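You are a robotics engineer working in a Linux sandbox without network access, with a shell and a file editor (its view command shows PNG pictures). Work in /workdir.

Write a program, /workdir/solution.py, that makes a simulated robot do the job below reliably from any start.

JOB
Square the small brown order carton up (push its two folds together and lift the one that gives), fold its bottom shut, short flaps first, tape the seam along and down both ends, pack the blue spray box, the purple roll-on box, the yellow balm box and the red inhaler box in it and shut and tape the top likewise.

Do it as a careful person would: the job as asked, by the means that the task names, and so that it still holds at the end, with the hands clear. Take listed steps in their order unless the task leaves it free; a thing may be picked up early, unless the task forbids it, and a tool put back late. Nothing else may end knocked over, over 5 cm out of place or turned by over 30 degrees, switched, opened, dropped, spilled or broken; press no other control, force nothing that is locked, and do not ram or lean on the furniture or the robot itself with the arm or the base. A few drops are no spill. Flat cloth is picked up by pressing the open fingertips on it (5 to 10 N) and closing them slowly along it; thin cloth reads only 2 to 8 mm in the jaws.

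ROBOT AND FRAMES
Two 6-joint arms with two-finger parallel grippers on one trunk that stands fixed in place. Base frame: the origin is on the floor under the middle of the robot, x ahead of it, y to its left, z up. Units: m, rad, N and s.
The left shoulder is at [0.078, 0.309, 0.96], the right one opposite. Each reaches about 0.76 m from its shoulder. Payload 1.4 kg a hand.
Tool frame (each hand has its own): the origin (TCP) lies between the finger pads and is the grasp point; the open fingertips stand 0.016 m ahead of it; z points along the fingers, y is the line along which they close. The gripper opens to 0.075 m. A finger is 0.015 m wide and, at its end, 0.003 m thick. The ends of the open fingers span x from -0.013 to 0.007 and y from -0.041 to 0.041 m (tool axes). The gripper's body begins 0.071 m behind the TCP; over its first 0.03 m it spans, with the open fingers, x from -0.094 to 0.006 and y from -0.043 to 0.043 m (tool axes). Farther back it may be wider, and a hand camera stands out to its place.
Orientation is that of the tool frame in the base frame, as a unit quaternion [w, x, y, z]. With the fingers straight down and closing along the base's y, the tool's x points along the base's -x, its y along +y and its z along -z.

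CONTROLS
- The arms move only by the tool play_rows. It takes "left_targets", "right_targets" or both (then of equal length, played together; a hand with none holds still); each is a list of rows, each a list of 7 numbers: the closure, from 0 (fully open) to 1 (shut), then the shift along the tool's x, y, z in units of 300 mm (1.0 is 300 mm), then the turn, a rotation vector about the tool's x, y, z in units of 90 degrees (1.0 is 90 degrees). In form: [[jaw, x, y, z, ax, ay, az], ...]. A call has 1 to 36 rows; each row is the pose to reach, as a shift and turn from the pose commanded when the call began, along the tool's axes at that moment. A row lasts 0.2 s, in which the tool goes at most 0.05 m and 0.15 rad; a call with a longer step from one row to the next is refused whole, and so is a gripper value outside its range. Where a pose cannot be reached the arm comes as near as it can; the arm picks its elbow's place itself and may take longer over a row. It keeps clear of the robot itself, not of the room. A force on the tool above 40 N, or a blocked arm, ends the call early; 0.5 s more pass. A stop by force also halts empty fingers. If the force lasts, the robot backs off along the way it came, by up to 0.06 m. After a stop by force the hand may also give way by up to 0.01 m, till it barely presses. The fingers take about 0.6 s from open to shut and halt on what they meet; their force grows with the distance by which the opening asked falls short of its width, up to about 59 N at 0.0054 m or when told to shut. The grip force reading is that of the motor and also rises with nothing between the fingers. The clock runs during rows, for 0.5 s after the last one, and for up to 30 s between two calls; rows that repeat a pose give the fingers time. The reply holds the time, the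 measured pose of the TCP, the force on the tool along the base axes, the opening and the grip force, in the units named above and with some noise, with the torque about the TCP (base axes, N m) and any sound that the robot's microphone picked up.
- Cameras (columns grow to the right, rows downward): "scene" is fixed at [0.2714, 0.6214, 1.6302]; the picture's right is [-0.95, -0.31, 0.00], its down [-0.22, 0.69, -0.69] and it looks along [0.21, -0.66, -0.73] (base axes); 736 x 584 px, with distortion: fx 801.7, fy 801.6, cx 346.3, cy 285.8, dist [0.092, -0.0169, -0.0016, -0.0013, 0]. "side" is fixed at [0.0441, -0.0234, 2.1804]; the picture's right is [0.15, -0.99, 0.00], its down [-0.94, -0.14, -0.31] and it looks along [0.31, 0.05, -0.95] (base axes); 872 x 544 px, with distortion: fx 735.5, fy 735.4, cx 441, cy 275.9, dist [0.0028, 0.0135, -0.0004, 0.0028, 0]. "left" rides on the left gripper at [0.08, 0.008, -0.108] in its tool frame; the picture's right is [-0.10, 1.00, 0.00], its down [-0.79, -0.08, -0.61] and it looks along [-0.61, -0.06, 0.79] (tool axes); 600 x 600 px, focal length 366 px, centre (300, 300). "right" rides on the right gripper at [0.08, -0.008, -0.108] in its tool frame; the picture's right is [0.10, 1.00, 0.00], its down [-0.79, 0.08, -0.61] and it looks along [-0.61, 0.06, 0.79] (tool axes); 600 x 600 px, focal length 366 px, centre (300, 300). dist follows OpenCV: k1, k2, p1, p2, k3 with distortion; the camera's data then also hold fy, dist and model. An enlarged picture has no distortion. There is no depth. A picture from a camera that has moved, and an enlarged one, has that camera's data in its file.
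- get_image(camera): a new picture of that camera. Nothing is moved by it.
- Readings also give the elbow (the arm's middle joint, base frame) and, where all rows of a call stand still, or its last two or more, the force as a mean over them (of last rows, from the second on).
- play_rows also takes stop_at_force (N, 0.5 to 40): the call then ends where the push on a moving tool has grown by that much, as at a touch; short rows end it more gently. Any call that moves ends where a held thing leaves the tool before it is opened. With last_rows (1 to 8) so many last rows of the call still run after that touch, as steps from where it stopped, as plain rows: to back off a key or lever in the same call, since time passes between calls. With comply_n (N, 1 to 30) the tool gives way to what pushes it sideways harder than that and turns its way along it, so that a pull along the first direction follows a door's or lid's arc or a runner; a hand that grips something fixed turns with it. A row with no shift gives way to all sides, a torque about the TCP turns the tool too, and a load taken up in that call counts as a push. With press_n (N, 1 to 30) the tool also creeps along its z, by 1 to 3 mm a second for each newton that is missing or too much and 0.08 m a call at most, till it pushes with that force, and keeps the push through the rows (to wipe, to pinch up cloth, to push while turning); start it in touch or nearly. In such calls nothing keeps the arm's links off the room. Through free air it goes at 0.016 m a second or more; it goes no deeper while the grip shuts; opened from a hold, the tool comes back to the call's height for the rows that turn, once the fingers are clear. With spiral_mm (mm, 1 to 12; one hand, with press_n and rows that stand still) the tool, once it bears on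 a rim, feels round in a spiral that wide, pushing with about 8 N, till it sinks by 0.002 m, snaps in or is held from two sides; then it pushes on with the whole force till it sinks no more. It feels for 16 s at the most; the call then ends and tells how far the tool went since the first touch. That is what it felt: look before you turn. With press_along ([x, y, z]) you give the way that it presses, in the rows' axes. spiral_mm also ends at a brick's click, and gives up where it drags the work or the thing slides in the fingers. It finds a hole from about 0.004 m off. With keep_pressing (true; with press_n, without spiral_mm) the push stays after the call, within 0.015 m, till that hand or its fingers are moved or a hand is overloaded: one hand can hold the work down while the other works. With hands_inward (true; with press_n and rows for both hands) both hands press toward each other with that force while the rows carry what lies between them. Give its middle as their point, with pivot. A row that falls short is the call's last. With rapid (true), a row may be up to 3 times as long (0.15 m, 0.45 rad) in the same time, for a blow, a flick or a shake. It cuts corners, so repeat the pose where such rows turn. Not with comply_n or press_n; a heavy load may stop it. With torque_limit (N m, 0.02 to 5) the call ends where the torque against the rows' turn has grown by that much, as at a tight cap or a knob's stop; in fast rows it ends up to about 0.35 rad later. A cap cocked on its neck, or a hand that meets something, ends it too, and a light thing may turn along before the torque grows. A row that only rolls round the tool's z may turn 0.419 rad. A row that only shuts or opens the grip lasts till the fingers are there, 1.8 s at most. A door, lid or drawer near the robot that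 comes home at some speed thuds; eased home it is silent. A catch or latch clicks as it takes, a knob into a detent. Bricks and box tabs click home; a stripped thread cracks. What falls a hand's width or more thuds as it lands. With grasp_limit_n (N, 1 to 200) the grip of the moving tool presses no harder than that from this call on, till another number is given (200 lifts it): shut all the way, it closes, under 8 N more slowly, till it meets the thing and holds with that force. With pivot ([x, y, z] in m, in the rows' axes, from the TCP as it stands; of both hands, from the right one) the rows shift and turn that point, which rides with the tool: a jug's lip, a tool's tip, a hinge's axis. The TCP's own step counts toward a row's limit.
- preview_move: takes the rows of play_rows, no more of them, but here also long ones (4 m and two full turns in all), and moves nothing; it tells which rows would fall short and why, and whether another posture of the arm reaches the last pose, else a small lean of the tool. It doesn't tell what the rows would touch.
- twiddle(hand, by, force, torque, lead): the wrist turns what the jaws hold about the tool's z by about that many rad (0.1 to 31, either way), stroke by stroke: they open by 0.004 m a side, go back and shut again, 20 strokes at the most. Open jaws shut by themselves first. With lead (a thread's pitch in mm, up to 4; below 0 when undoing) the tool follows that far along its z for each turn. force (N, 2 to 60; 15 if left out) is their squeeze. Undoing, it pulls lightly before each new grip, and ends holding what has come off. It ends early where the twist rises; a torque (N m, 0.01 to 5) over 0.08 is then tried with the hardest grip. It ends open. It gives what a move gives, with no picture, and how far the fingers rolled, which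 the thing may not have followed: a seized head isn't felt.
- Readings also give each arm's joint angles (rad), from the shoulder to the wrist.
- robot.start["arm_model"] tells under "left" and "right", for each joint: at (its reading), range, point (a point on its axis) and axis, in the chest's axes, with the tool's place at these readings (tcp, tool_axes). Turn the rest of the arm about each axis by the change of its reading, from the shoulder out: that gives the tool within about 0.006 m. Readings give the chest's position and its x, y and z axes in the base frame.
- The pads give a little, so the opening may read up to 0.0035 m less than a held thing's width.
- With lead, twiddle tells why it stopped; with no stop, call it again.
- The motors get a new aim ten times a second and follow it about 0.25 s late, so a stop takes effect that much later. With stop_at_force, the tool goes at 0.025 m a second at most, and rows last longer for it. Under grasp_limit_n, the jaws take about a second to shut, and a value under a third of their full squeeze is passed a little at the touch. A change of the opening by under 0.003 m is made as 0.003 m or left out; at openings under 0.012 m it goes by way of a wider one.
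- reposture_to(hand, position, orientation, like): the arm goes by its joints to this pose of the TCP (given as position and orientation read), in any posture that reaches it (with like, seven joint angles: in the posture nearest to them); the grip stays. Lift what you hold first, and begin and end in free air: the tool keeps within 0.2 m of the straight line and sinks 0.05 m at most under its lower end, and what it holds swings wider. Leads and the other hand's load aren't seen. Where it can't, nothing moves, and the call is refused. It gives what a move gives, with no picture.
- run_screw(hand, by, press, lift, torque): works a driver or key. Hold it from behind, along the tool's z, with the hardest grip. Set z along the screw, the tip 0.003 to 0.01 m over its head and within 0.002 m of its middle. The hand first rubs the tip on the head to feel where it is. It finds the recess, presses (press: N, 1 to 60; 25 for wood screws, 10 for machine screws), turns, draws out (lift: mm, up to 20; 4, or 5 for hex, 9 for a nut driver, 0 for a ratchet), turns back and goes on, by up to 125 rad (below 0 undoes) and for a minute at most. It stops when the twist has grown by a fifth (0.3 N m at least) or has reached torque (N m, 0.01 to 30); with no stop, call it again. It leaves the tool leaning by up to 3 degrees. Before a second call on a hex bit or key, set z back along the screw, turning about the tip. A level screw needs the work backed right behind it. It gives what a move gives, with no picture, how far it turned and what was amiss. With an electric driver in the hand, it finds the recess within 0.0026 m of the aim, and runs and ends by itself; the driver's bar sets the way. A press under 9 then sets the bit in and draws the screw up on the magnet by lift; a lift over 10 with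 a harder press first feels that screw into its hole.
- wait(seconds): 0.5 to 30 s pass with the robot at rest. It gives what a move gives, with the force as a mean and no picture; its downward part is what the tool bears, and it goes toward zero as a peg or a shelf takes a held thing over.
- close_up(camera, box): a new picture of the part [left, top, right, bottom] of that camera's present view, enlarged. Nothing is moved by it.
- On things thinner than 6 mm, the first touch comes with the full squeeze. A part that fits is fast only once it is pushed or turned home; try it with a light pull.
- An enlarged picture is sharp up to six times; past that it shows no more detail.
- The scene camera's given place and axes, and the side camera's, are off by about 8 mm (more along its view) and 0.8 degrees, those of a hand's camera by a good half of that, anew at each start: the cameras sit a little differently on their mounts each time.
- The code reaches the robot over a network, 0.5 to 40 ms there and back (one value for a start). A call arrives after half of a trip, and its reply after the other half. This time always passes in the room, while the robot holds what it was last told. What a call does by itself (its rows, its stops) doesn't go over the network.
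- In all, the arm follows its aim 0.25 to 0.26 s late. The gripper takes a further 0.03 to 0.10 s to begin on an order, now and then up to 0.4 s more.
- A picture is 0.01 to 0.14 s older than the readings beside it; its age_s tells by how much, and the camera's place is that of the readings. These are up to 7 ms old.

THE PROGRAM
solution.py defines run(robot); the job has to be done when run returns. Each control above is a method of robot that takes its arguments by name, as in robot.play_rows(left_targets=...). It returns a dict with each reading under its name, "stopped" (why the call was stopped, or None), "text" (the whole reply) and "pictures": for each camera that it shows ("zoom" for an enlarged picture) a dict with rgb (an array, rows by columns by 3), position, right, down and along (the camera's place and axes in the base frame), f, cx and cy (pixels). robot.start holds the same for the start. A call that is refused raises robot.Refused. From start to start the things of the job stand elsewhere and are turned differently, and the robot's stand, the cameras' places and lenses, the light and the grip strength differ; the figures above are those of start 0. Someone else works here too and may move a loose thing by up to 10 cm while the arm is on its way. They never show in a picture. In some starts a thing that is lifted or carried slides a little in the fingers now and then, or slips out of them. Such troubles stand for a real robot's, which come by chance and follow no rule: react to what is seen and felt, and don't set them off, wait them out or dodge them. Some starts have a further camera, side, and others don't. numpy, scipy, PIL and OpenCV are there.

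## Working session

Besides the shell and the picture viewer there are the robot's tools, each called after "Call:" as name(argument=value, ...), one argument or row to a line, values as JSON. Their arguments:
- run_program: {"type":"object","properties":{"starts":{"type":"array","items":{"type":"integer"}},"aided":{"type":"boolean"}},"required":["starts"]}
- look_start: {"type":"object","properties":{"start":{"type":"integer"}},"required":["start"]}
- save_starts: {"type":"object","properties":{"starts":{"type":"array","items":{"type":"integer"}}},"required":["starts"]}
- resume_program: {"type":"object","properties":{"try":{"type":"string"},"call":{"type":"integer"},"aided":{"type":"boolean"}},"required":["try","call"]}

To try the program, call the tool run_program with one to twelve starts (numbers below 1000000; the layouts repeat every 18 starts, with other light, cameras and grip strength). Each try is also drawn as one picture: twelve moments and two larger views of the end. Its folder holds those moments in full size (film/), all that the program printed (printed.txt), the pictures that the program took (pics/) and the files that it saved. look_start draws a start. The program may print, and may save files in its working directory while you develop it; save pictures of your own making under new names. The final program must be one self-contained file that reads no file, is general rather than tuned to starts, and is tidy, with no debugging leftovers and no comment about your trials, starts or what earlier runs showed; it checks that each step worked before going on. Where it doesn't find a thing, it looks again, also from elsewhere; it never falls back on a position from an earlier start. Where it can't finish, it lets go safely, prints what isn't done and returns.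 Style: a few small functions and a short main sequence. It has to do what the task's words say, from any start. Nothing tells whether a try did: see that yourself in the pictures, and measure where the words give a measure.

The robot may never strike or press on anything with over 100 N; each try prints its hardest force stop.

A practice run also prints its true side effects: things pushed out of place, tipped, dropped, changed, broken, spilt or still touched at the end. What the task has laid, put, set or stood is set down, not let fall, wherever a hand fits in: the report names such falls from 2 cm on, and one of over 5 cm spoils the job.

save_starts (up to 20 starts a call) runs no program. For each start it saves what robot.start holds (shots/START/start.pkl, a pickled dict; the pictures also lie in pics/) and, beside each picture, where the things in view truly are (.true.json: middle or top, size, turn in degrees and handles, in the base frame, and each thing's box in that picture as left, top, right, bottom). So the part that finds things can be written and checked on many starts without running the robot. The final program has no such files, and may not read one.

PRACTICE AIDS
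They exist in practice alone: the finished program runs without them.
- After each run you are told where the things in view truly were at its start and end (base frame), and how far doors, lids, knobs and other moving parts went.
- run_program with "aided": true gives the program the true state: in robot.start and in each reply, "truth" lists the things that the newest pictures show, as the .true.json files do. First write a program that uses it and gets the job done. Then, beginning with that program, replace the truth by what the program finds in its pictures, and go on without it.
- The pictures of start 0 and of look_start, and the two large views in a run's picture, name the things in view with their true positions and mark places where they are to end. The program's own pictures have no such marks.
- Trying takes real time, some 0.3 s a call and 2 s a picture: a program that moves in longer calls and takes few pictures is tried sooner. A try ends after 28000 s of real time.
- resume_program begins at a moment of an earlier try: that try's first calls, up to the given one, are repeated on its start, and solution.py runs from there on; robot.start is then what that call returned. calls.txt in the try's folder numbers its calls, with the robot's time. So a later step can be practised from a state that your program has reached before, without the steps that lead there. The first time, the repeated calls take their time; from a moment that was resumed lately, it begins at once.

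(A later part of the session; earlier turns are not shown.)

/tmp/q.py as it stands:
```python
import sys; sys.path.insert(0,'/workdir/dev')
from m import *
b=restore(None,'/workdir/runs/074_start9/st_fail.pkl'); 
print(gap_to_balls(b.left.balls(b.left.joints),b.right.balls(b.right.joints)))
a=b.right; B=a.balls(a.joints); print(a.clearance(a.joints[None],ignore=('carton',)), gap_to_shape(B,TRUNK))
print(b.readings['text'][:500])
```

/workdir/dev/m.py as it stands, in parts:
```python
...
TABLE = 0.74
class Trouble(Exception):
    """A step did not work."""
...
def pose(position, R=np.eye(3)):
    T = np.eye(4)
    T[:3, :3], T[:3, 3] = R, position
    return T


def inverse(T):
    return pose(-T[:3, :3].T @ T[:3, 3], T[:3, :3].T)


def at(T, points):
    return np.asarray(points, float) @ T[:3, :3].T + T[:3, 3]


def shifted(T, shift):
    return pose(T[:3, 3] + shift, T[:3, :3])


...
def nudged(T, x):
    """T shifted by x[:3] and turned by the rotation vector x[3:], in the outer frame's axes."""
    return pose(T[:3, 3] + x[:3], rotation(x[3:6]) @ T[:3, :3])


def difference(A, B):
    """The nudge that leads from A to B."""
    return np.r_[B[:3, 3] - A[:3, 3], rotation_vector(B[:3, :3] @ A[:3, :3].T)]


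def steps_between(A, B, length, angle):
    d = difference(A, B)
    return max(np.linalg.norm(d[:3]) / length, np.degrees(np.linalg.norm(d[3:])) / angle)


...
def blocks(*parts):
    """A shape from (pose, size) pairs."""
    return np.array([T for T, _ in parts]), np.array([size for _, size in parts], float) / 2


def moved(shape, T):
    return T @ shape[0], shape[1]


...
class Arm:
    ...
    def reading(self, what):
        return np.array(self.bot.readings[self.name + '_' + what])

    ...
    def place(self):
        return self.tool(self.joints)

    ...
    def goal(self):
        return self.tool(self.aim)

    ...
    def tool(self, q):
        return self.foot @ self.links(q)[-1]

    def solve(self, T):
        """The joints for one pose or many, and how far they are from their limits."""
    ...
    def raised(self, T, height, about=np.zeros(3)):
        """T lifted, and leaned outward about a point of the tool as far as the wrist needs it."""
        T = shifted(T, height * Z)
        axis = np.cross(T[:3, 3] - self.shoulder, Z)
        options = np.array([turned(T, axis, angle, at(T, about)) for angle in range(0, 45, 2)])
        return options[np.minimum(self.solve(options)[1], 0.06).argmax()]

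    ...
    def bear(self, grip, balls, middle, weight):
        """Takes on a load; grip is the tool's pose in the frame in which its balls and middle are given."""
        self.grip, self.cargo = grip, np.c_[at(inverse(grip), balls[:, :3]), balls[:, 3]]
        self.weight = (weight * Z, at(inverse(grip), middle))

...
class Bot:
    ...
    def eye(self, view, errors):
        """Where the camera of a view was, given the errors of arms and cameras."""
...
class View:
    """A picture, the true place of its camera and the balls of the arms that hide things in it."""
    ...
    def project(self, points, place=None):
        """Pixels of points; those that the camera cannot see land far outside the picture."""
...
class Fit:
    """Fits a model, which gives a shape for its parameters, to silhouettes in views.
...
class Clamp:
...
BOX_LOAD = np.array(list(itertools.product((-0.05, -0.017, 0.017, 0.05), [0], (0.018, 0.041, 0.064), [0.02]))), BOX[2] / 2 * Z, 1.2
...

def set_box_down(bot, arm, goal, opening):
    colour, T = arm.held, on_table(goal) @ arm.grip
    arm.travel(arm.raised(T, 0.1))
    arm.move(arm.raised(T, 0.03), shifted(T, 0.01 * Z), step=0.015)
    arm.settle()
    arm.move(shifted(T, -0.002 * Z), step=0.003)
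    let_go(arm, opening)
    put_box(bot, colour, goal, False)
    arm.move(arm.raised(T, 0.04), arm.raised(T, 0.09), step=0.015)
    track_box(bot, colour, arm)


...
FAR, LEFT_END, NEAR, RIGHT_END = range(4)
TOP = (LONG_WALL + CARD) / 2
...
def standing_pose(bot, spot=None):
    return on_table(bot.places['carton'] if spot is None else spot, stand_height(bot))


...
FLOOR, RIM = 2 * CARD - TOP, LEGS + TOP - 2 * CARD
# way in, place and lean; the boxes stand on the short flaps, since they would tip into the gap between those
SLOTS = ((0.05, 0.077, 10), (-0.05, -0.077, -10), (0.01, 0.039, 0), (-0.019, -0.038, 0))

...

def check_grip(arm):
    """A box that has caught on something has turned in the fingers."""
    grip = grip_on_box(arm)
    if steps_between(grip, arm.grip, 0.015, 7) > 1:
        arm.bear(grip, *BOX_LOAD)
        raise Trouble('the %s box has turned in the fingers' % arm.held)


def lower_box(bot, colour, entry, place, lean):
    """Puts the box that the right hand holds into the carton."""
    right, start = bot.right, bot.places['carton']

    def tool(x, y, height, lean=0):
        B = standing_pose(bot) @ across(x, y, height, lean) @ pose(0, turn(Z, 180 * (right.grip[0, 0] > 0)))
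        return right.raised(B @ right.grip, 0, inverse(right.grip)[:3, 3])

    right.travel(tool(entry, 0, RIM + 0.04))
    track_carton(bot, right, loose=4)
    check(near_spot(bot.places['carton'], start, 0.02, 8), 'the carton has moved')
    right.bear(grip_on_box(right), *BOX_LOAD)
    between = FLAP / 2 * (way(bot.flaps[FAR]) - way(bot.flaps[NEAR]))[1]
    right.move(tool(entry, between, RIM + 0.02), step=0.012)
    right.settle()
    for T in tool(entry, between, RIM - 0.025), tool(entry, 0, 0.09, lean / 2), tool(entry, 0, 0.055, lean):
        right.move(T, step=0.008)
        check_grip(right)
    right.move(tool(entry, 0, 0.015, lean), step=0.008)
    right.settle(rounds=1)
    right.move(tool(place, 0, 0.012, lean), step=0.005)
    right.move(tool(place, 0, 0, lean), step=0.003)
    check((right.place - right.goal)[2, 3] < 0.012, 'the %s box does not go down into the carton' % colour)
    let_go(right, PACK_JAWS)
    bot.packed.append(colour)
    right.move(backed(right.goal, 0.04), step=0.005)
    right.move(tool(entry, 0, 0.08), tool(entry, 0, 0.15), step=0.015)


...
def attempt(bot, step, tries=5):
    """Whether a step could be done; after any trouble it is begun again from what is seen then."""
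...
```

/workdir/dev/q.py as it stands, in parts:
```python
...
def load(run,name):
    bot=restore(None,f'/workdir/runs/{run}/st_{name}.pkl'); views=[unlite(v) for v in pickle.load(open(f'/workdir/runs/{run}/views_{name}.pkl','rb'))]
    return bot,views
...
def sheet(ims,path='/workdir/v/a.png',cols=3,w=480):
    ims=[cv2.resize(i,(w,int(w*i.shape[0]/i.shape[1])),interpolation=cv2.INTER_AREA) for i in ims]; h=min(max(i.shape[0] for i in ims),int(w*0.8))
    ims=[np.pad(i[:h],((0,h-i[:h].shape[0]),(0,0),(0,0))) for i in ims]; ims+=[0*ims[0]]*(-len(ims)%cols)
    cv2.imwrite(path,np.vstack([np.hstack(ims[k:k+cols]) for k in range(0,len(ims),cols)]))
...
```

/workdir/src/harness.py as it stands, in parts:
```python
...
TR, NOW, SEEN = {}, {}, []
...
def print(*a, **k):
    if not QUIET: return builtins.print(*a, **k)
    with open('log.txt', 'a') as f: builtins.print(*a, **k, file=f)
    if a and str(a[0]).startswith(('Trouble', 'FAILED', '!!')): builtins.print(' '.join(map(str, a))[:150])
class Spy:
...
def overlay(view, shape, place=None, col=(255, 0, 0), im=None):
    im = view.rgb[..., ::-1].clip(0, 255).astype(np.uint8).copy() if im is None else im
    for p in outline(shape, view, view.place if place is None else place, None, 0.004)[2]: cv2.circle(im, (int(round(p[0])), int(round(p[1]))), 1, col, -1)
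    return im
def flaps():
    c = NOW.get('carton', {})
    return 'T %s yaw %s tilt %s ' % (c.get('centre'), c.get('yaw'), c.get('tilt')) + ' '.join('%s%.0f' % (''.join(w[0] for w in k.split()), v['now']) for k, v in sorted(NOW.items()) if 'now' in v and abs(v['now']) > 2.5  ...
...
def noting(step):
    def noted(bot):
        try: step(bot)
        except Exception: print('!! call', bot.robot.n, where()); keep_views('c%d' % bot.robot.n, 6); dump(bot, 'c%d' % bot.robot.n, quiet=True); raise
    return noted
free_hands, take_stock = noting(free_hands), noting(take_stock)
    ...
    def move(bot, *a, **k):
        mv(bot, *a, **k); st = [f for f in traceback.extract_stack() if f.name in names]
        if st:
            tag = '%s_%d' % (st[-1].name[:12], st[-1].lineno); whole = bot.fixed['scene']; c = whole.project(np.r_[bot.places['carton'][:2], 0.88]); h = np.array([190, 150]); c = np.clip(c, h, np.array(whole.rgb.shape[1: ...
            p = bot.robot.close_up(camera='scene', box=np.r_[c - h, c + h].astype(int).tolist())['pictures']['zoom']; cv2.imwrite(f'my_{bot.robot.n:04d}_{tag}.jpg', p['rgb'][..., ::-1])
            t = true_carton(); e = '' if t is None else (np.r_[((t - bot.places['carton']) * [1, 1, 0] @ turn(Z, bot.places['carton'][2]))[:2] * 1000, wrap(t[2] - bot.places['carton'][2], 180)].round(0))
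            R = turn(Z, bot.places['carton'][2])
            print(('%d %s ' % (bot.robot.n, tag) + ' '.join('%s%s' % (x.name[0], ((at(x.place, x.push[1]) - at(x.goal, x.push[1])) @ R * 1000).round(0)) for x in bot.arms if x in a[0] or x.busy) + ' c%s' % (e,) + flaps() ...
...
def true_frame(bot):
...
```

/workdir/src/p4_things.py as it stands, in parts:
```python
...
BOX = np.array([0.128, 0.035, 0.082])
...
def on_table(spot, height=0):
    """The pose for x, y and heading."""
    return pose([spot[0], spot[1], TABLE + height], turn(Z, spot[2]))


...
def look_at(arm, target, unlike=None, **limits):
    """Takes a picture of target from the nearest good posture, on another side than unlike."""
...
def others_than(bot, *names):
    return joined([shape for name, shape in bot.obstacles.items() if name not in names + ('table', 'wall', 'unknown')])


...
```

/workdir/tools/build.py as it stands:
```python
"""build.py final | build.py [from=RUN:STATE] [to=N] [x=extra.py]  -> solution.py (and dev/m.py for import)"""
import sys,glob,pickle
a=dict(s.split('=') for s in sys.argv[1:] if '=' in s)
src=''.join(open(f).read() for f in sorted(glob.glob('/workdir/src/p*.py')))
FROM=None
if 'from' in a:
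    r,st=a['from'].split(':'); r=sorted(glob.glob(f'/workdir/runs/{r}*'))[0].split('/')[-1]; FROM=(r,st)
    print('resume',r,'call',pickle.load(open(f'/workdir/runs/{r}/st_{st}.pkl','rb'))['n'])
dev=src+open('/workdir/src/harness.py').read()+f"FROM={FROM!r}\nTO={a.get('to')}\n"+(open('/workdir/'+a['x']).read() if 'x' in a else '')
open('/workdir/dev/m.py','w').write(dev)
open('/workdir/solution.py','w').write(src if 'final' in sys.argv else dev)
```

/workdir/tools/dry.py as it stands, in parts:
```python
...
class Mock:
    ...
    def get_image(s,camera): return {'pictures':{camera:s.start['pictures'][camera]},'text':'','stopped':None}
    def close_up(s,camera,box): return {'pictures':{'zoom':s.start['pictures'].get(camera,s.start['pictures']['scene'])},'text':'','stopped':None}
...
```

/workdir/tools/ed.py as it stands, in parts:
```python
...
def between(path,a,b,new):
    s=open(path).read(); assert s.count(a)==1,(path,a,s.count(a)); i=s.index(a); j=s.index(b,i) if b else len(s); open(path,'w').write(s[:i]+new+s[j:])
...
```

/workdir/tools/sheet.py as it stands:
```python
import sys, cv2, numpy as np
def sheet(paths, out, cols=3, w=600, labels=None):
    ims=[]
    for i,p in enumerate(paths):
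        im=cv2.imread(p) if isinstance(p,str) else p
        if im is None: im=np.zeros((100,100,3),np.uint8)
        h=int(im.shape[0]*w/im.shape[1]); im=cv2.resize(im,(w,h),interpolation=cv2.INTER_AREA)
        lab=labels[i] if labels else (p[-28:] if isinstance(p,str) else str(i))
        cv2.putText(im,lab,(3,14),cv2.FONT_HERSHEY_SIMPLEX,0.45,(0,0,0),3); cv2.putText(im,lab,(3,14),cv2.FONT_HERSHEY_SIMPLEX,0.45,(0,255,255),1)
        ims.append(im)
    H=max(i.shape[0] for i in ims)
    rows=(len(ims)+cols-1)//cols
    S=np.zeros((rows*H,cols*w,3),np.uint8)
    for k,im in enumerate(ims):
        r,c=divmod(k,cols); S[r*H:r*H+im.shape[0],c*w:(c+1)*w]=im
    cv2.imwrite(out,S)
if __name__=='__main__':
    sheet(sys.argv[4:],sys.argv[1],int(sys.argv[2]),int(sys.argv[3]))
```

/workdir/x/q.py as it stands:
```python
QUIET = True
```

```bash
cd /workdir/dev && cat q.py | head -40; cat > t5.py <<'EOF'
from q import *
import sys, pickle
run=sys.argv[1]; ims=[]
for g in sys.argv[2:]:
    bot,views=load(run,'g'+g)
    arm=bot.right; T=arm.place; shape=blocks((pose(BOX[2]/2*Z),BOX))
    placed=lambda x: T @ nudged(np.eye(4), x) @ inverse(arm.grip)
    f=Fit(bot, lambda x: moved(shape, placed(x)), np.zeros(6), [0.008, 0.002, 0.005, 0.02, 0.1, 0.02], views, (arm.held,'white'), 0.015, others_than(bot))
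    print(g,f.hits,f.totals,f.x.round(3))
    ims+=[overlay(v,moved(shape,placed(np.zeros(6)))) for v in views[:1]+views[1:2]]
sheet(ims,cols=4,w=400)
EOF
python3 t5.py 148_start18 843 846 849 914
```

```text
import sys,pickle; sys.path.insert(0,'/workdir/dev')
from m import *
import m
def load(run,name):
    bot=restore(None,f'/workdir/runs/{run}/st_{name}.pkl'); views=[unlite(v) for v in pickle.load(open(f'/workdir/runs/{run}/views_{name}.pkl','rb'))]
    return bot,views
def draw(fit,others=None):
    ims=[]
    shape=fit.model(fit.x)
    for k,(v,place) in enumerate(zip(fit.views,fit.places)):
        im=v.rgb[...,::-1].clip(0,255).astype(np.uint8).copy()
        for p in outline(shape,v,place,others)[2]: cv2.circle(im,(int(round(p[0])),int(round(p[1]))),2,(0,0,255),-1)
        b,l,px,o=fit.edges[k]; ok=np.abs(fit.misses(k,shape,place))<1
        for p in v.project(on_blocks(shape,b,l),place)[ok]: cv2.circle(im,(int(round(p[0])),int(round(p[1]))),2,(0,255,0),-1)
        ims.append(im)
    return ims
def sheet(ims,path='/workdir/v/a.png',cols=3,w=480):
    ims=[cv2.resize(i,(w,int(w*i.shape[0]/i.shape[1])),interpolation=cv2.INTER_AREA) for i in ims]; h=min(max(i.shape[0] for i in ims),int(w*0.8))
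    ims=[np.pad(i[:h],((0,h-i[:h].shape[0]),(0,0),(0,0))) for i in ims]; ims+=[0*ims[0]]*(-len(ims)%cols)
    cv2.imwrite(path,np.vstack([np.hstack(ims[k:k+cols]) for k in range(0,len(ims),cols)]))
m.QUIET=False; import builtins; print=builtins.print
import glob,json,os
def picture(bot,run,call):
    """the view that a run took at this call"""
    calls=[int(l.split()[0]) for l in open(f'/workdir/runs/{run}/calls.txt') if 'get_image' in l or 'close_up' in l]
    files=sorted(glob.glob(f'/workdir/runs/{run}/pics/*.png'),key=lambda p:int(os.path.basename(p).split('_')[0]))[-len(calls):]
    f=files[calls.index(call)]; d=json.load(open(f[:-3]+'json')); d['rgb']=cv2.imread(f)[...,::-1]; cam=f.split('_')[-1][:-4]
    if cam=='zoom': cam=min(bot.fixed,key=lambda n:np.linalg.norm(bot.fixed[n].stated[:3,3]-d['position']))
    elif cam not in bot.fixed:
        a=getattr(bot,cam); own=Arm.__new__(Arm); vars(own).update(vars(a)); own.foot=np.eye(4)
        q=own.solve(View(d).stated@inverse(a.lens))[0]; bot.readings[cam+'_joint angles']=np.insert(q,2,0); a.lead=0*a.lead
    return m._view(bot,d,cam)
843 [42, 62] [45, 66] [ 0.001  0.    -0.    -0.002 -0.009  0.001]
846 [25, 28] [39, 43] [-0.    -0.     0.     0.001 -0.009  0.001]
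849 [6, 20] [12, 23] [-0.     0.     0.001  0.005 -0.007 -0.01 ]
914 [1, 21] [6, 23] [-0.001 -0.    -0.     0.004 -0.01  -0.01 ]
```

View /workdir/v/a.png

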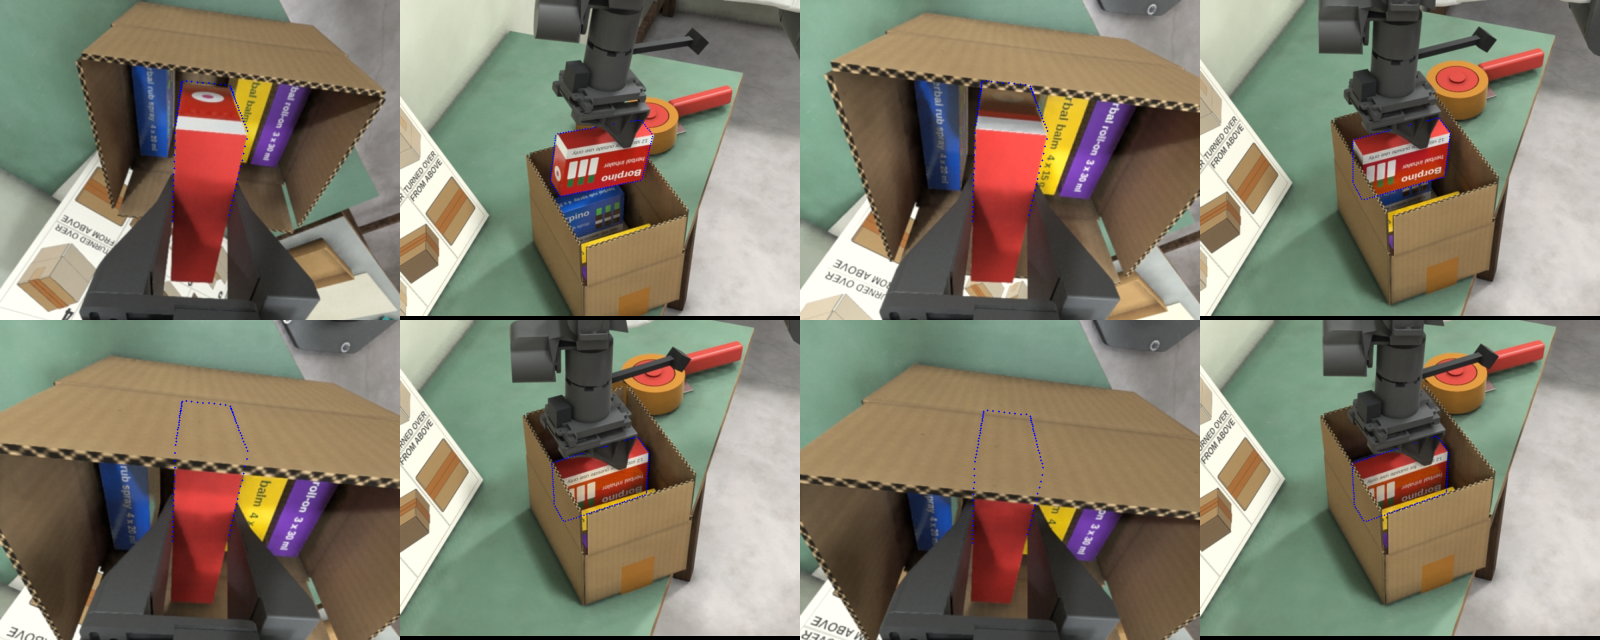

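```bash
cd /workdir && python3 - <<'EOF'
import sys; sys.path.insert(0,'tools'); from ed import *
between(pp, 'def check_grip(arm):', 'def lower_box', '''def check_grip(arm):
    """A box that has caught on a flap has turned in the fingers; if the flaps hide it, it has passed them."""
    grip = arm.grip
    with contextlib.suppress(Trouble):
        grip = grip_on_box(arm)
    if steps_between(grip, arm.grip, 0.015, 7) > 1:
        arm.bear(grip, *BOX_LOAD)
        raise Trouble('the %s box has turned in the fingers' % arm.held)


''')
sub(pp, "tool(entry, between, RIM - 0.025), tool(entry, 0, 0.09, lean / 2), tool(entry, 0, 0.055, lean):", "tool(entry, between, RIM - 0.025), tool(entry, 0, 0.1, lean / 2):")
EOF
cat > x/g.py <<'EOF'
_g2, N = grip_on_box, [0]
def grip_on_box(arm):
    g = _g2(arm); N[0] += 1
    return g @ pose(0.016 * X) if N[0] == 1 else g
def extra(bot):
    attempt(bot, noting(pack_boxes), 3)
    v = look_at(bot.right, at(standing_pose(bot), TOP * Z), distances=(0.2, 0.4), slopes=(65, 89), margin=0.025)
    cv2.imwrite('my_in.jpg', v.rgb[..., ::-1].clip(0, 255).astype(np.uint8))
EOF
python3 tools/build.py from=136_start18:c799 x=x/g.py
```

```text
resume 136_start18 call 799
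```

Call:
resume_program(
  try="136_start18",
  call=799,
  aided=true,
)

```text
start 18: the program ran to its end; ended at 1566 s after 126 calls; force stops 0; side effects: none; picture: runs/149_start18/film.png
truly, at the start (base frame, m): small brown order carton middle [0.51, -0.21, 0.742], turned -100.0 degrees; blue spray box middle [0.511, 0.221, 0.781], turned 3.0 degrees; small brown order carton inside top [0.464, -0.201, 0.818], turned -100.0 degrees; purple roll-on box middle [0.575, 0.15, 0.781], turned -5.0 degrees; yellow balm box middle [0.497, 0.081, 0.781], turned 6.0 degrees; red inhaler box middle [0.504, -0.012, 0.757], turned 0.0 degrees; small brown order carton left bottom flap middle [0.428, -0.169, 0.748], turned to 0.0 degrees (shut 90.0, open 0.0); small brown order carton front bottom flap middle [0.42, -0.194, 0.742], turned to 0.0 degrees (shut 90.0, open 0.0); small brown order carton back bottom flap middle [0.393, -0.341, 0.751], turned to 0.0 degrees (shut 90.0, open 0.0); small brown order carton left wall middle [0.514, -0.185, 0.748], turned to 2.0 degrees (shut 90.0, open 0.0); small brown order carton back wall middle [0.483, -0.357, 0.751], turned to 178.0 degrees (shut 90.0, open 0.0); small brown order carton left top flap middle [0.601, -0.201, 0.748], turned to 0.0 degrees (shut 90.0, open 0.0); small brown order carton front top flap middle [0.6, -0.226, 0.742], turned to 0.0 degrees (shut 90.0, open 0.0); small brown order carton back top flap middle [0.573, -0.374, 0.751], turned to 0.0 degrees (shut 90.0, open 0.0)
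truly, at the end (base frame, m): small brown order carton middle [0.54, -0.044, 0.795], turned -48.0 degrees; blue spray box middle [0.536, -0.149, 0.788], turned 43.0 degrees; small brown order carton inside top [0.483, -0.096, 0.748], turned -48.0 degrees; purple roll-on box middle [0.433, -0.042, 0.788], turned 41.0 degrees; yellow balm box middle [0.459, -0.074, 0.788], turned 41.0 degrees; red inhaler box middle [0.5, -0.127, 0.788], turned -137.0 degrees; small brown order carton back top flap middle [0.425, -0.148, 0.886], turned to -1.5 degrees (shut 90.0, open 0.0); small brown order carton left top flap middle [0.414, -0.021, 0.882], turned to 0.2 degrees (shut 90.0, open 0.0); small brown order carton front top flap middle [0.54, -0.044, 0.886], turned to -1.2 degrees (shut 90.0, open 0.0); small brown order carton right top flap middle [0.552, -0.171, 0.882], turned to -0.0 degrees (shut 90.0, open 0.0); small brown order carton back wall middle [0.426, -0.147, 0.795], turned to 90.0 degrees (shut 90.0, open 0.0); small brown order carton left wall middle [0.414, -0.021, 0.795], turned to 90.0 degrees (shut 90.0, open 0.0); small brown order carton right wall middle [0.551, -0.171, 0.795], turned to 90.0 degrees (shut 90.0, open 0.0); small brown order carton left bottom flap middle [0.44, -0.049, 0.745], turned to 89.7 degrees (shut 90.0, open 0.0); small brown order carton back bottom flap middle [0.454, -0.122, 0.742], turned to 90.0 degrees (shut 90.0, open 0.0); small brown order carton front bottom flap middle [0.512, -0.07, 0.742], turned to 90.0 degrees (shut 90.0, open 0.0)
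truly, parts that move: small brown order carton left bottom flap turns from 90 (shut) to 0 (open) degrees: 0 at the start, 0 to 89.7 on the way, 89.7 at the end; small brown order carton front bottom flap turns from 90 (shut) to 0 (open) degrees: 0 at the start, 0 to 90 on the way, 90 at the end; small brown order carton back bottom flap turns from 90 (shut) to 0 (open) degrees: 0 at the start, 0 to 90 on the way, 90 at the end; small brown order carton left wall turns from 90 (shut) to 0 (open) degrees: 2 at the start, 2 to 90 on the way, 90 at the end; small brown order carton back wall turns from 90 (shut) to 0 (open) degrees: 178 at the start, 90 to 178 on the way, 90 at the end; small brown order carton left top flap turns from 90 (shut) to 0 (open) degrees: 0 at the start, 0 to 0.2 on the way, 0.2 at the end; small brown order carton front top flap turns from 90 (shut) to 0 (open) degrees: 0 at the start, -1.2 to 0 on the way, -1.2 at the end; small brown order carton back top flap turns from 90 (shut) to 0 (open) degrees: 0 at the start, -1.5 to 0 on the way, -1.5 at the end
  821 carry_box right red [  0.545  -0.301 179.869]  18s
  836 carton [  0.477  -0.1   132.059] fold 90 [-2.  0.  0. -0.] err [-6. -5.  0.]  90 bbf90 lbf90 lw90 rbf90 rw90 q 0.69 [167, 91]
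 838 grip red [-2 0 2] [-1 1 0] [(0.93, 101), (0.93, 102), (0.93, 101)]
 842 grip red [-15 0 1] [0 0 0] [(0.98, 92), (0.48, 49), (0.98, 92)]
!! call 842 pack_boxes:2572 lower_box:2534 check_grip:2514
Trouble: the red box has turned in the fingers
  869 found carton [  0.476  -0.099 132.055]  fold 90 [-2.  0.  0. -0.] T [0.54, -0.044, 0.795] yaw -48.0 tilt 90 
  870 gun at [ 0.477 -0.464 41.832] err [-8. -3. -0.] (0.42, 216, 0.7, 0.8, 0.2) (0.67, 66, 0.8, 1.3, 0.3) (0.68, 67, 0.8, 1.3, 0.3)
  901 carton [  0.477  -0.1   132.057] fold 90 [-2.  0. -0.  0.] err [-6. -5.  0.]  90 bbf90 lbf90 lw90 rbf90 rw90 q 0.70 [157, 96]
 903 grip red [1 0 -0] [0 -6 -0] [(0.9, 98), (0.7, 76), (0.91, 99)]
 910 grip red [-1 0 0] [0 0 0] [(0.97, 95), (0.97, 95), (0.97, 94)]
 913 grip red [-1 0 0] [0 1 -0] [(0.47, 37), (0.8, 53), (0.4, 37)]
== state c921 call 921 t=1563
```

```bash
cd /workdir && cat > x/g.py <<'EOF'
_g2, N = grip_on_box, [0]
def grip_on_box(arm):
    g = _g2(arm); N[0] += 1
    if N[0] == 1: arm.bot.flaps[FAR] = -35
    return g
def extra(bot):
    attempt(bot, noting(pack_boxes), 3)
    v = look_at(bot.right, at(standing_pose(bot), TOP * Z), distances=(0.2, 0.4), slopes=(65, 89), margin=0.025)
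    cv2.imwrite('my_in.jpg', v.rgb[..., ::-1].clip(0, 255).astype(np.uint8))
EOF
python3 tools/build.py from=136_start18:c799 x=x/g.py
```

```text
resume 136_start18 call 799
```

Call:
resume_program(
  try="136_start18",
  call=799,
  aided=true,
)

```text
start 18: the program ran to its end; ended at 1475 s after 64 calls; force stops 0; side effects: order pack is still touched; picture: runs/150_start18/film.png
truly, at the start (base frame, m): small brown order carton middle [0.51, -0.21, 0.742], turned -100.0 degrees; blue spray box middle [0.511, 0.221, 0.781], turned 3.0 degrees; small brown order carton inside top [0.464, -0.201, 0.818], turned -100.0 degrees; purple roll-on box middle [0.575, 0.15, 0.781], turned -5.0 degrees; yellow balm box middle [0.497, 0.081, 0.781], turned 6.0 degrees; red inhaler box middle [0.504, -0.012, 0.757], turned 0.0 degrees; small brown order carton left bottom flap middle [0.428, -0.169, 0.748], turned to 0.0 degrees (shut 90.0, open 0.0); small brown order carton front bottom flap middle [0.42, -0.194, 0.742], turned to 0.0 degrees (shut 90.0, open 0.0); small brown order carton back bottom flap middle [0.393, -0.341, 0.751], turned to 0.0 degrees (shut 90.0, open 0.0); small brown order carton left wall middle [0.514, -0.185, 0.748], turned to 2.0 degrees (shut 90.0, open 0.0); small brown order carton back wall middle [0.483, -0.357, 0.751], turned to 178.0 degrees (shut 90.0, open 0.0); small brown order carton left top flap middle [0.601, -0.201, 0.748], turned to 0.0 degrees (shut 90.0, open 0.0); small brown order carton front top flap middle [0.6, -0.226, 0.742], turned to 0.0 degrees (shut 90.0, open 0.0); small brown order carton back top flap middle [0.573, -0.374, 0.751], turned to 0.0 degrees (shut 90.0, open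 0.0)
truly, at the end (base frame, m): small brown order carton middle [0.54, -0.044, 0.795], turned -48.0 degrees; blue spray box middle [0.536, -0.149, 0.788], turned 43.0 degrees; small brown order carton inside top [0.483, -0.096, 0.748], turned -48.0 degrees; purple roll-on box middle [0.433, -0.042, 0.788], turned 41.0 degrees; yellow balm box middle [0.459, -0.074, 0.788], turned 41.0 degrees; red inhaler box middle [0.51, -0.15, 0.994], turned 98.0 degrees; small brown order carton back top flap middle [0.426, -0.147, 0.886], turned to 0.0 degrees (shut 90.0, open 0.0); small brown order carton right top flap middle [0.552, -0.171, 0.882], turned to -0.0 degrees (shut 90.0, open 0.0); small brown order carton front top flap middle [0.54, -0.044, 0.886], turned to -1.3 degrees (shut 90.0, open 0.0); small brown order carton left top flap middle [0.414, -0.021, 0.882], turned to 0.2 degrees (shut 90.0, open 0.0); small brown order carton right wall middle [0.551, -0.171, 0.795], turned to 90.0 degrees (shut 90.0, open 0.0); small brown order carton back wall middle [0.426, -0.147, 0.795], turned to 90.0 degrees (shut 90.0, open 0.0); small brown order carton left wall middle [0.414, -0.021, 0.795], turned to 90.0 degrees (shut 90.0, open 0.0); small brown order carton right bottom flap middle [0.526, -0.143, 0.745], turned to 89.7 degrees (shut 90.0, open 0.0); small brown order carton back bottom flap middle [0.454, -0.122, 0.742], turned to 90.0 degrees (shut 90.0, open 0.0); small brown order carton front bottom flap middle [0.512, -0.07, 0.742], turned to 90.0 degrees (shut 90.0, open 0.0)
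truly, parts that move: small brown order carton left bottom flap turns from 90 (shut) to 0 (open) degrees: 0 at the start, 0 to 89.7 on the way, 89.7 at the end; small brown order carton front bottom flap turns from 90 (shut) to 0 (open) degrees: 0 at the start, 0 to 90 on the way, 90 at the end; small brown order carton back bottom flap turns from 90 (shut) to 0 (open) degrees: 0 at the start, 0 to 90 on the way, 90 at the end; small brown order carton left wall turns from 90 (shut) to 0 (open) degrees: 2 at the start, 2 to 90 on the way, 90 at the end; small brown order carton back wall turns from 90 (shut) to 0 (open) degrees: 178 at the start, 90 to 178 on the way, 90 at the end; small brown order carton left top flap turns from 90 (shut) to 0 (open) degrees: 0 at the start, 0 to 0.2 on the way, 0.2 at the end; small brown order carton front top flap turns from 90 (shut) to 0 (open) degrees: 0 at the start, -6.9 to 0 on the way, -1.3 at the end; small brown order carton back top flap turns from 90 (shut) to 0 (open) degrees: 0 at the start, 0 to 0 on the way, 0 at the end
  821 carry_box right red [  0.549  -0.3   179.747]  20s
  836 carton [  0.477  -0.101 132.062] fold 90 [-2.  0.  0.  0.] err [-6. -5.  0.]  90 bbf90 lbf90 lw90 rbf90 rw90 q 0.68 [159, 94]
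 838 grip red [-7 0 5] [-1 2 0] [(0.96, 107), (0.88, 99), (0.96, 108)]
 845 grip red [-1 0 -1] [0 -1 0] [(0.98, 105), (0.97, 105), (0.97, 105)]
 848 grip red [-5 0 -1] [0 -29 0] [(0.22, 22), (0.96, 70), (0.18, 18)]
!! call 848 pack_boxes:2572 lower_box:2534 check_grip:2514
Trouble: the red box has turned in the fingers
!! call 855 free_hands:2603 set_box_down:1582
Trouble: the right arm cannot follow a path
!! call 861 free_hands:2603 set_box_down:1582
Trouble: the right arm cannot follow a path
```

```bash
cd /workdir && python3 - <<'EOF'
import sys; sys.path.insert(0,'tools'); from ed import *
sub(p5, '''def set_box_down(bot, arm, goal, opening):
    colour, T = arm.held, on_table(goal) @ arm.grip
''', '''def touching_down(arm, goal):
    """The tool pose that stands the held box at goal; one that has turned in the fingers may come down on an edge."""
    T = on_table(goal) @ arm.grip
    if arm.solve(T)[1] > 0:
        return T
    T = arm.raised(T, 0)
    corners = at(T @ inverse(arm.grip), BOX * list(itertools.product((-0.5, 0.5), (-0.5, 0.5), (0, 1))))
    return shifted(T, (TABLE - corners[:, 2].min()) * Z)


def set_box_down(bot, arm, goal, opening):
    colour, T = arm.held, touching_down(arm, goal)
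''')
EOF
cat > x/g2.py <<'EOF'
def extra(bot):
    free_hands(bot); take_stock(bot)
    attempt(bot, noting(pack_boxes), 3)
EOF
python3 tools/build.py from=150_start18:c848 x=x/g2.py
```

```text
resume 150_start18 call 848
```

Call:
resume_program(
  try="150_start18",
  call=848,
  aided=true,
)

```text
start 18: the program ran to its end; ended at 1694 s after 158 calls; force stops 0; side effects: none; picture: runs/151_start18/film.png
truly, at the start (base frame, m): small brown order carton middle [0.51, -0.21, 0.742], turned -100.0 degrees; blue spray box middle [0.511, 0.221, 0.781], turned 3.0 degrees; small brown order carton inside top [0.464, -0.201, 0.818], turned -100.0 degrees; purple roll-on box middle [0.575, 0.15, 0.781], turned -5.0 degrees; yellow balm box middle [0.497, 0.081, 0.781], turned 6.0 degrees; red inhaler box middle [0.504, -0.012, 0.757], turned 0.0 degrees; small brown order carton left bottom flap middle [0.428, -0.169, 0.748], turned to 0.0 degrees (shut 90.0, open 0.0); small brown order carton front bottom flap middle [0.42, -0.194, 0.742], turned to 0.0 degrees (shut 90.0, open 0.0); small brown order carton back bottom flap middle [0.393, -0.341, 0.751], turned to 0.0 degrees (shut 90.0, open 0.0); small brown order carton left wall middle [0.514, -0.185, 0.748], turned to 2.0 degrees (shut 90.0, open 0.0); small brown order carton back wall middle [0.483, -0.357, 0.751], turned to 178.0 degrees (shut 90.0, open 0.0); small brown order carton left top flap middle [0.601, -0.201, 0.748], turned to 0.0 degrees (shut 90.0, open 0.0); small brown order carton front top flap middle [0.6, -0.226, 0.742], turned to 0.0 degrees (shut 90.0, open 0.0); small brown order carton back top flap middle [0.573, -0.374, 0.751], turned to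 0.0 degrees (shut 90.0, open 0.0)
truly, at the end (base frame, m): small brown order carton middle [0.548, -0.035, 0.795], turned -42.0 degrees; blue spray box middle [0.554, -0.14, 0.788], turned 49.0 degrees; small brown order carton inside top [0.496, -0.092, 0.748], turned -42.0 degrees; purple roll-on box middle [0.441, -0.044, 0.788], turned 46.0 degrees; yellow balm box middle [0.471, -0.073, 0.788], turned 47.0 degrees; red inhaler box middle [0.515, -0.119, 0.788], turned -138.0 degrees; small brown order carton back top flap middle [0.444, -0.15, 0.886], turned to -1.2 degrees (shut 90.0, open 0.0); small brown order carton front top flap middle [0.548, -0.035, 0.886], turned to -1.2 degrees (shut 90.0, open 0.0); small brown order carton left top flap middle [0.421, -0.024, 0.882], turned to 0.2 degrees (shut 90.0, open 0.0); small brown order carton right top flap middle [0.572, -0.16, 0.882], turned to -0.0 degrees (shut 90.0, open 0.0); small brown order carton back wall middle [0.444, -0.149, 0.795], turned to 90.0 degrees (shut 90.0, open 0.0); small brown order carton left wall middle [0.42, -0.024, 0.795], turned to 90.0 degrees (shut 90.0, open 0.0); small brown order carton right wall middle [0.572, -0.161, 0.795], turned to 90.0 degrees (shut 90.0, open 0.0); small brown order carton left bottom flap middle [0.449, -0.05, 0.745], turned to 89.7 degrees (shut 90.0, open 0.0); small brown order carton back bottom flap middle [0.47, -0.121, 0.742], turned to 90.0 degrees (shut 90.0, open 0.0); small brown order carton front bottom flap middle [0.522, -0.064, 0.742], turned to 90.0 degrees (shut 90.0, open 0.0)
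truly, parts that move: small brown order carton left bottom flap turns from 90 (shut) to 0 (open) degrees: 0 at the start, 0 to 89.7 on the way, 89.7 at the end; small brown order carton front bottom flap turns from 90 (shut) to 0 (open) degrees: 0 at the start, 0 to 90 on the way, 90 at the end; small brown order carton back bottom flap turns from 90 (shut) to 0 (open) degrees: 0 at the start, 0 to 90 on the way, 90 at the end; small brown order carton left wall turns from 90 (shut) to 0 (open) degrees: 2 at the start, 2 to 90 on the way, 90 at the end; small brown order carton back wall turns from 90 (shut) to 0 (open) degrees: 178 at the start, 90 to 178 on the way, 90 at the end; small brown order carton left top flap turns from 90 (shut) to 0 (open) degrees: 0 at the start, 0 to 0.2 on the way, 0.2 at the end; small brown order carton front top flap turns from 90 (shut) to 0 (open) degrees: 0 at the start, -7.7 to 0 on the way, -1.2 at the end; small brown order carton back top flap turns from 90 (shut) to 0 (open) degrees: 0 at the start, -1.2 to 0 on the way, -1.2 at the end
  875 found carton [  0.476  -0.1   132.196]  fold 90 [-1.  1.  1. -0.] T [0.54, -0.044, 0.795] yaw -48.0 tilt 90 bbf90 fbf90 lbf90 rbf90 rw90
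  876 gun at [ 0.477 -0.465 41.793] err [-8. -4. -0.] (0.38, 180, 0.8, 0.9, 0.2) (0.64, 63, 0.8, 1.3, 0.3) (0.64, 63, 0.8, 1.3, 0.3)
  904 carry_box right red [ 0.539 -0.299 -0.875]  17s
  919 carton [  0.477  -0.101 132.03 ] fold 90 [-1.  0.  0.  1.] err [-6. -5.  0.]  90 bbf90 lbf90 lw90 rbf90 rw90 q 0.69 [175, 90]
 921 grip red [2 0 1] [0 -1 -0] [(0.88, 96), (0.88, 96), (0.88, 95)]
 928 grip red [-1 0 0] [0 1 0] [(0.98, 88), (0.98, 88), (0.97, 87)]
 931 grip red [-2 0 0] [0 0 0] [(0.78, 57), (0.5, 37), (0.25, 19)]
!! call 935 pack_boxes:2582 lower_box:2549
Trouble: the red box does not go down into the carton
  960 found carton [  0.476  -0.099 132.171]  fold 90 [-1.  1.  1. -0.] T [0.54, -0.044, 0.795] yaw -48.0 tilt 90 bbf90 fbf90 lbf90 rbf90 rw90
  961 gun at [ 0.477 -0.465 41.858] err [-8. -4. -0.] (0.37, 179, 0.7, 0.8, 0.3) (0.68, 68, 0.8, 1.3, 0.3) (0.68, 68, 0.8, 1.3, 0.3)
  984 carton [  0.477  -0.1   132.221] fold 90 [-2.  0. -0.  0.] err [-6. -5.  0.]  90 bbf90 lbf90 lw90 rbf90 rw90 q 0.68 [163, 92]
 986 grip red [11 0 8] [1 -2 1] [(0.97, 111), (0.31, 34), (0.97, 111)]
 993 grip red [0 0 0] [0 0 0] [(0.95, 109), (0.95, 109), (0.94, 108)]
 996 grip red [0 0 1] [1 0 0] [(0.64, 66), (0.38, 38), (0.65, 66)]
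== state c1004 call 1004 t=1693
```

```bash
cd /workdir && cat > x/see4.py <<'EOF'
def extra(bot):
    K = standing_pose(bot); a = bot.right
    for cam in ('side', 'scene'):
        v = View(bot.robot.get_image(camera=cam)['pictures'][cam]); c = v.project(K[:3, 3] + 0.08 * Z); h = np.array([120, 96]); c = np.clip(c, h, np.array(v.rgb.shape[1::-1]) - h)
        cv2.imwrite('my_%s.jpg' % cam, bot.robot.close_up(camera=cam, box=np.r_[c - h, c + h].astype(int).tolist())['pictures']['zoom']['rgb'][..., ::-1])
        for k, t in NOW.items():
            if 'box' in k: print(k, (at(inverse(K), t['centre']) * 1000).round(0), t.get('yaw'), t.get('tilt'))
    cv2.imwrite('my_right.jpg', bot.robot.get_image(camera='right')['pictures']['right']['rgb'][..., ::-1])
    T = true_frame(bot); print('frame', difference(K, T).round(3) if T is not None else None, flaps())
    print('tool', (at(inverse(K), a.place[:3, 3]) * 1000).round(0), 'goal', (at(inverse(K), a.goal[:3, 3]) * 1000).round(0), 'F', a.reading('contact_force'), a.aim.round(2), 'tilt', np.degrees(difference(a.goal, a.place)[3:]).round(1))
EOF
python3 tools/build.py from=151_start18:c935 x=x/see4.py
```

```text
resume 151_start18 call 935
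```

Call:
resume_program(
  try="151_start18",
  call=935,
  aided=true,
)

```text
start 18: the program ran to its end; ended at 1582 s after 6 calls; force stops 0; side effects: order pack is still touched; order pack is still touched; picture: runs/152_start18/film.png
truly, at the start (base frame, m): small brown order carton middle [0.51, -0.21, 0.742], turned -100.0 degrees; blue spray box middle [0.511, 0.221, 0.781], turned 3.0 degrees; small brown order carton inside top [0.464, -0.201, 0.818], turned -100.0 degrees; purple roll-on box middle [0.575, 0.15, 0.781], turned -5.0 degrees; yellow balm box middle [0.497, 0.081, 0.781], turned 6.0 degrees; red inhaler box middle [0.504, -0.012, 0.757], turned 0.0 degrees; small brown order carton left bottom flap middle [0.428, -0.169, 0.748], turned to 0.0 degrees (shut 90.0, open 0.0); small brown order carton front bottom flap middle [0.42, -0.194, 0.742], turned to 0.0 degrees (shut 90.0, open 0.0); small brown order carton back bottom flap middle [0.393, -0.341, 0.751], turned to 0.0 degrees (shut 90.0, open 0.0); small brown order carton left wall middle [0.514, -0.185, 0.748], turned to 2.0 degrees (shut 90.0, open 0.0); small brown order carton back wall middle [0.483, -0.357, 0.751], turned to 178.0 degrees (shut 90.0, open 0.0); small brown order carton left top flap middle [0.601, -0.201, 0.748], turned to 0.0 degrees (shut 90.0, open 0.0); small brown order carton front top flap middle [0.6, -0.226, 0.742], turned to 0.0 degrees (shut 90.0, open 0.0); small brown order carton back top flap middle [0.573, -0.374, 0.751], turned to 0.0 degrees (shut 90.0, open 0.0)
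truly, at the end (base frame, m): small brown order carton middle [0.54, -0.044, 0.795], turned -48.0 degrees; blue spray box middle [0.536, -0.149, 0.788], turned 43.0 degrees; small brown order carton inside top [0.483, -0.096, 0.748], turned -48.0 degrees; purple roll-on box middle [0.433, -0.042, 0.788], turned 41.0 degrees; yellow balm box middle [0.46, -0.074, 0.788], turned 41.0 degrees; red inhaler box middle [0.509, -0.124, 0.804], turned -138.0 degrees; small brown order carton back top flap middle [0.426, -0.147, 0.886], turned to 0.0 degrees (shut 90.0, open 0.0); small brown order carton back wall middle [0.426, -0.147, 0.795], turned to 90.0 degrees (shut 90.0, open 0.0); small brown order carton right top flap middle [0.552, -0.171, 0.882], turned to -0.0 degrees (shut 90.0, open 0.0); small brown order carton right wall middle [0.551, -0.171, 0.795], turned to 90.0 degrees (shut 90.0, open 0.0); small brown order carton back bottom flap middle [0.454, -0.122, 0.742], turned to 90.0 degrees (shut 90.0, open 0.0); small brown order carton front top flap middle [0.54, -0.044, 0.886], turned to -1.2 degrees (shut 90.0, open 0.0); small brown order carton front bottom flap middle [0.512, -0.07, 0.742], turned to 90.0 degrees (shut 90.0, open 0.0); small brown order carton left bottom flap middle [0.44, -0.049, 0.745], turned to 89.7 degrees (shut 90.0, open 0.0); small brown order carton left top flap middle [0.414, -0.021, 0.882], turned to 0.2 degrees (shut 90.0, open 0.0); small brown order carton left wall middle [0.414, -0.021, 0.795], turned to 90.0 degrees (shut 90.0, open 0.0)
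truly, parts that move: small brown order carton left bottom flap turns from 90 (shut) to 0 (open) degrees: 0 at the start, 0 to 89.7 on the way, 89.7 at the end; small brown order carton front bottom flap turns from 90 (shut) to 0 (open) degrees: 0 at the start, 0 to 90 on the way, 90 at the end; small brown order carton back bottom flap turns from 90 (shut) to 0 (open) degrees: 0 at the start, 0 to 90 on the way, 90 at the end; small brown order carton left wall turns from 90 (shut) to 0 (open) degrees: 2 at the start, 2 to 90 on the way, 90 at the end; small brown order carton back wall turns from 90 (shut) to 0 (open) degrees: 178 at the start, 90 to 178 on the way, 90 at the end; small brown order carton left top flap turns from 90 (shut) to 0 (open) degrees: 0 at the start, 0 to 0.2 on the way, 0.2 at the end; small brown order carton front top flap turns from 90 (shut) to 0 (open) degrees: 0 at the start, -7.7 to 0 on the way, -1.2 at the end; small brown order carton back top flap turns from 90 (shut) to 0 (open) degrees: 0 at the start, 0 to 0 on the way, 0 at the end
blue spray box [-76. -11.  -7.] 43.0 0
purple roll-on box [73. -7. -7.] 41.0 0
yellow balm box [31. -5. -7.] 41.0 0
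red inhaler box [-39.  -8.   9.] -138.0 179
blue spray box [-76. -11.  -7.] 43.0 0
purple roll-on box [73. -7. -7.] 41.0 0
yellow balm box [31. -5. -7.] 41.0 0
red inhaler box [-39.  -8.   9.] -138.0 179
frame [ 0.006  0.005  0.     2.109 -2.329 -0.   ] T [0.54, -0.044, 0.795] yaw -48.0 tilt 90 bbf90 fbf90 lbf90 lw90 rw90
tool [-38.  35.  48.] goal [-38.  33.  35.] F [-0.5  0.4  3. ] [ 0.38  0.91  1.12  1.11  1.55 -0.35] tilt [ 0.3 -0.2 -0.1]
```

```bash
cd /workdir && python3 tools/sheet.py v/a.png 3 520 runs/152_start18/my_side.jpg runs/152_start18/my_scene.jpg runs/152_start18/my_right.jpg; grep -n "" runs/151_start18/calls.txt | sed -n '922,937p' | cut -c1-160
```

```text
922:922 1563.5 s play_rows
923:923 1564.9 s play_rows
924:924 1566.2 s play_rows
925:925 1567.5 s play_rows
926:926 1569.9 s play_rows
927:927 1569.9 s get_image
928:928 1569.9 s close_up
929:929 1572.9 s play_rows
930:930 1572.9 s get_image
931:931 1573.0 s close_up
932:932 1576.7 s play_rows
933:933 1578.0 s play_rows
934:934 1579.9 s play_rows
935:935 1582.1 s play_rows
936:936 1583.8 s play_rows
937:937 1589.8 s play_rows
```

View /workdir/v/a.png

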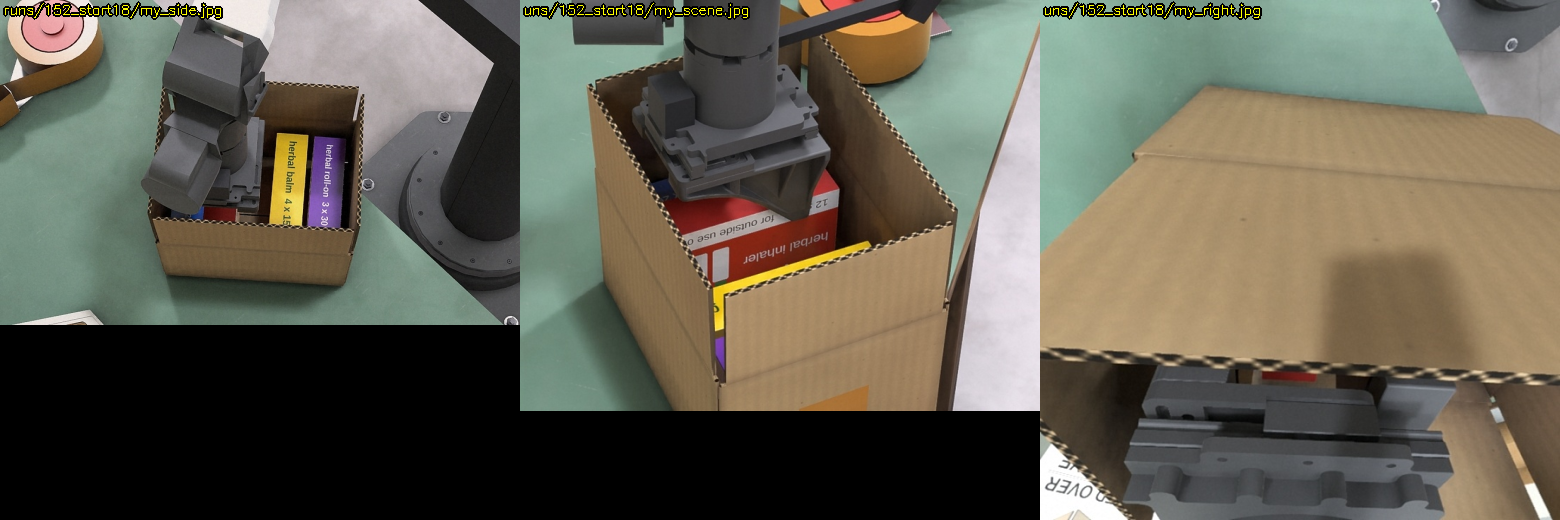

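```bash
cd /workdir && python3 - <<'EOF'
import sys; sys.path.insert(0,'tools'); from ed import *
sub(pp, "right.move(tool(entry, 0, 0.015, lean), step=0.008)", "right.move(tool(entry, 0, 0.008, lean), step=0.008)")
sub(pp, "right.move(tool(place, 0, 0.012, lean), step=0.005)", "right.move(tool(place, 0, 0.006, lean), step=0.005)")
sub(pp, "(0.01, 0.039, 0), (-0.019, -0.038, 0))", "(0.015, 0.038, 0), (-0.019, -0.037, 0))")
sub(pp, "[2, 3] < 0.012, 'the %s box does not go", "[2, 3] < 0.016, 'the %s box does not go")
EOF
sed -n '/^def push_folds/,/^def overfold/p' src/p6*.py; python3 tools/build.py from=136_start25:s4 x=x/f.py
```

```text
def push_folds(bot, height):
    """Pushes the folds together and lifts the right one, whose fingertip starts at height."""
    (left, right), front, folds = bot.arms, front_wall(bot), (2, 10, 20, 30, 45, 60)
    u, lifts = front[:3, 0], fold_tool(right, front, [right_fold(fold) for fold in folds], (30, 22), (15, -15, 30, -30))
    stop = back_left_fold(bot)
    level = feel_table(right, shifted(lifts[0], -right_fold(2)[2] * Z), u)
    lifts = {fold: shifted(T, ((level - lifts[0])[2, 3] + height) * Z) for fold, T in zip(folds, lifts)}
    right.press(0 * Z, shifted(lifts[2], 0.015 * u), shifted(lifts[2], 0.008 * u), step=0.003)
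    right.settle(tolerance=0.0007)

    def push(fold, force):
        bot.move({left: [stop], right: [lifts[fold]]}, step=0.005, angle=3, pushes={
            left: (force * u - 3 * Z, TIP), right: (-force * (u + np.tan(np.radians(0.55 * (fold - 2))) * Z), TIP)})

    for force in (2, 3, 4, 5, 6, 7, 8.5, 10, 13, 18):    # slowly at first, or the hands would run into the folds
        push(2, force)
    for fold, force in ((10, 19), (20, 17), (30, 13)):
        push(fold, force)
    gives = np.linalg.norm(at(right.place, TIP) - at(left.place, TIP)) < LONG + WIDE - 0.002
    for fold, force in ((45, 9), (60, 7), (45, 3)) if gives else ((20, 13), (10, 13), (2, 8)):
        push(fold, force)
    away = {left: shifted(stop, -0.04 * u + 0.003 * Z), right: shifted(right.goal, 0.06 * u)}
    bot.move({arm: [T, arm.raised(T, 0.06)] for arm, T in away.items()}, step=0.012,
             pushes={arm: (0 * Z, TIP) for arm in bot.arms})
    put_lying_carton(bot, lying_spot(front, 25 if gives else 2), 25 if gives else 2)


def overfold(bot, seconds):
resume 136_start25 call 373
```

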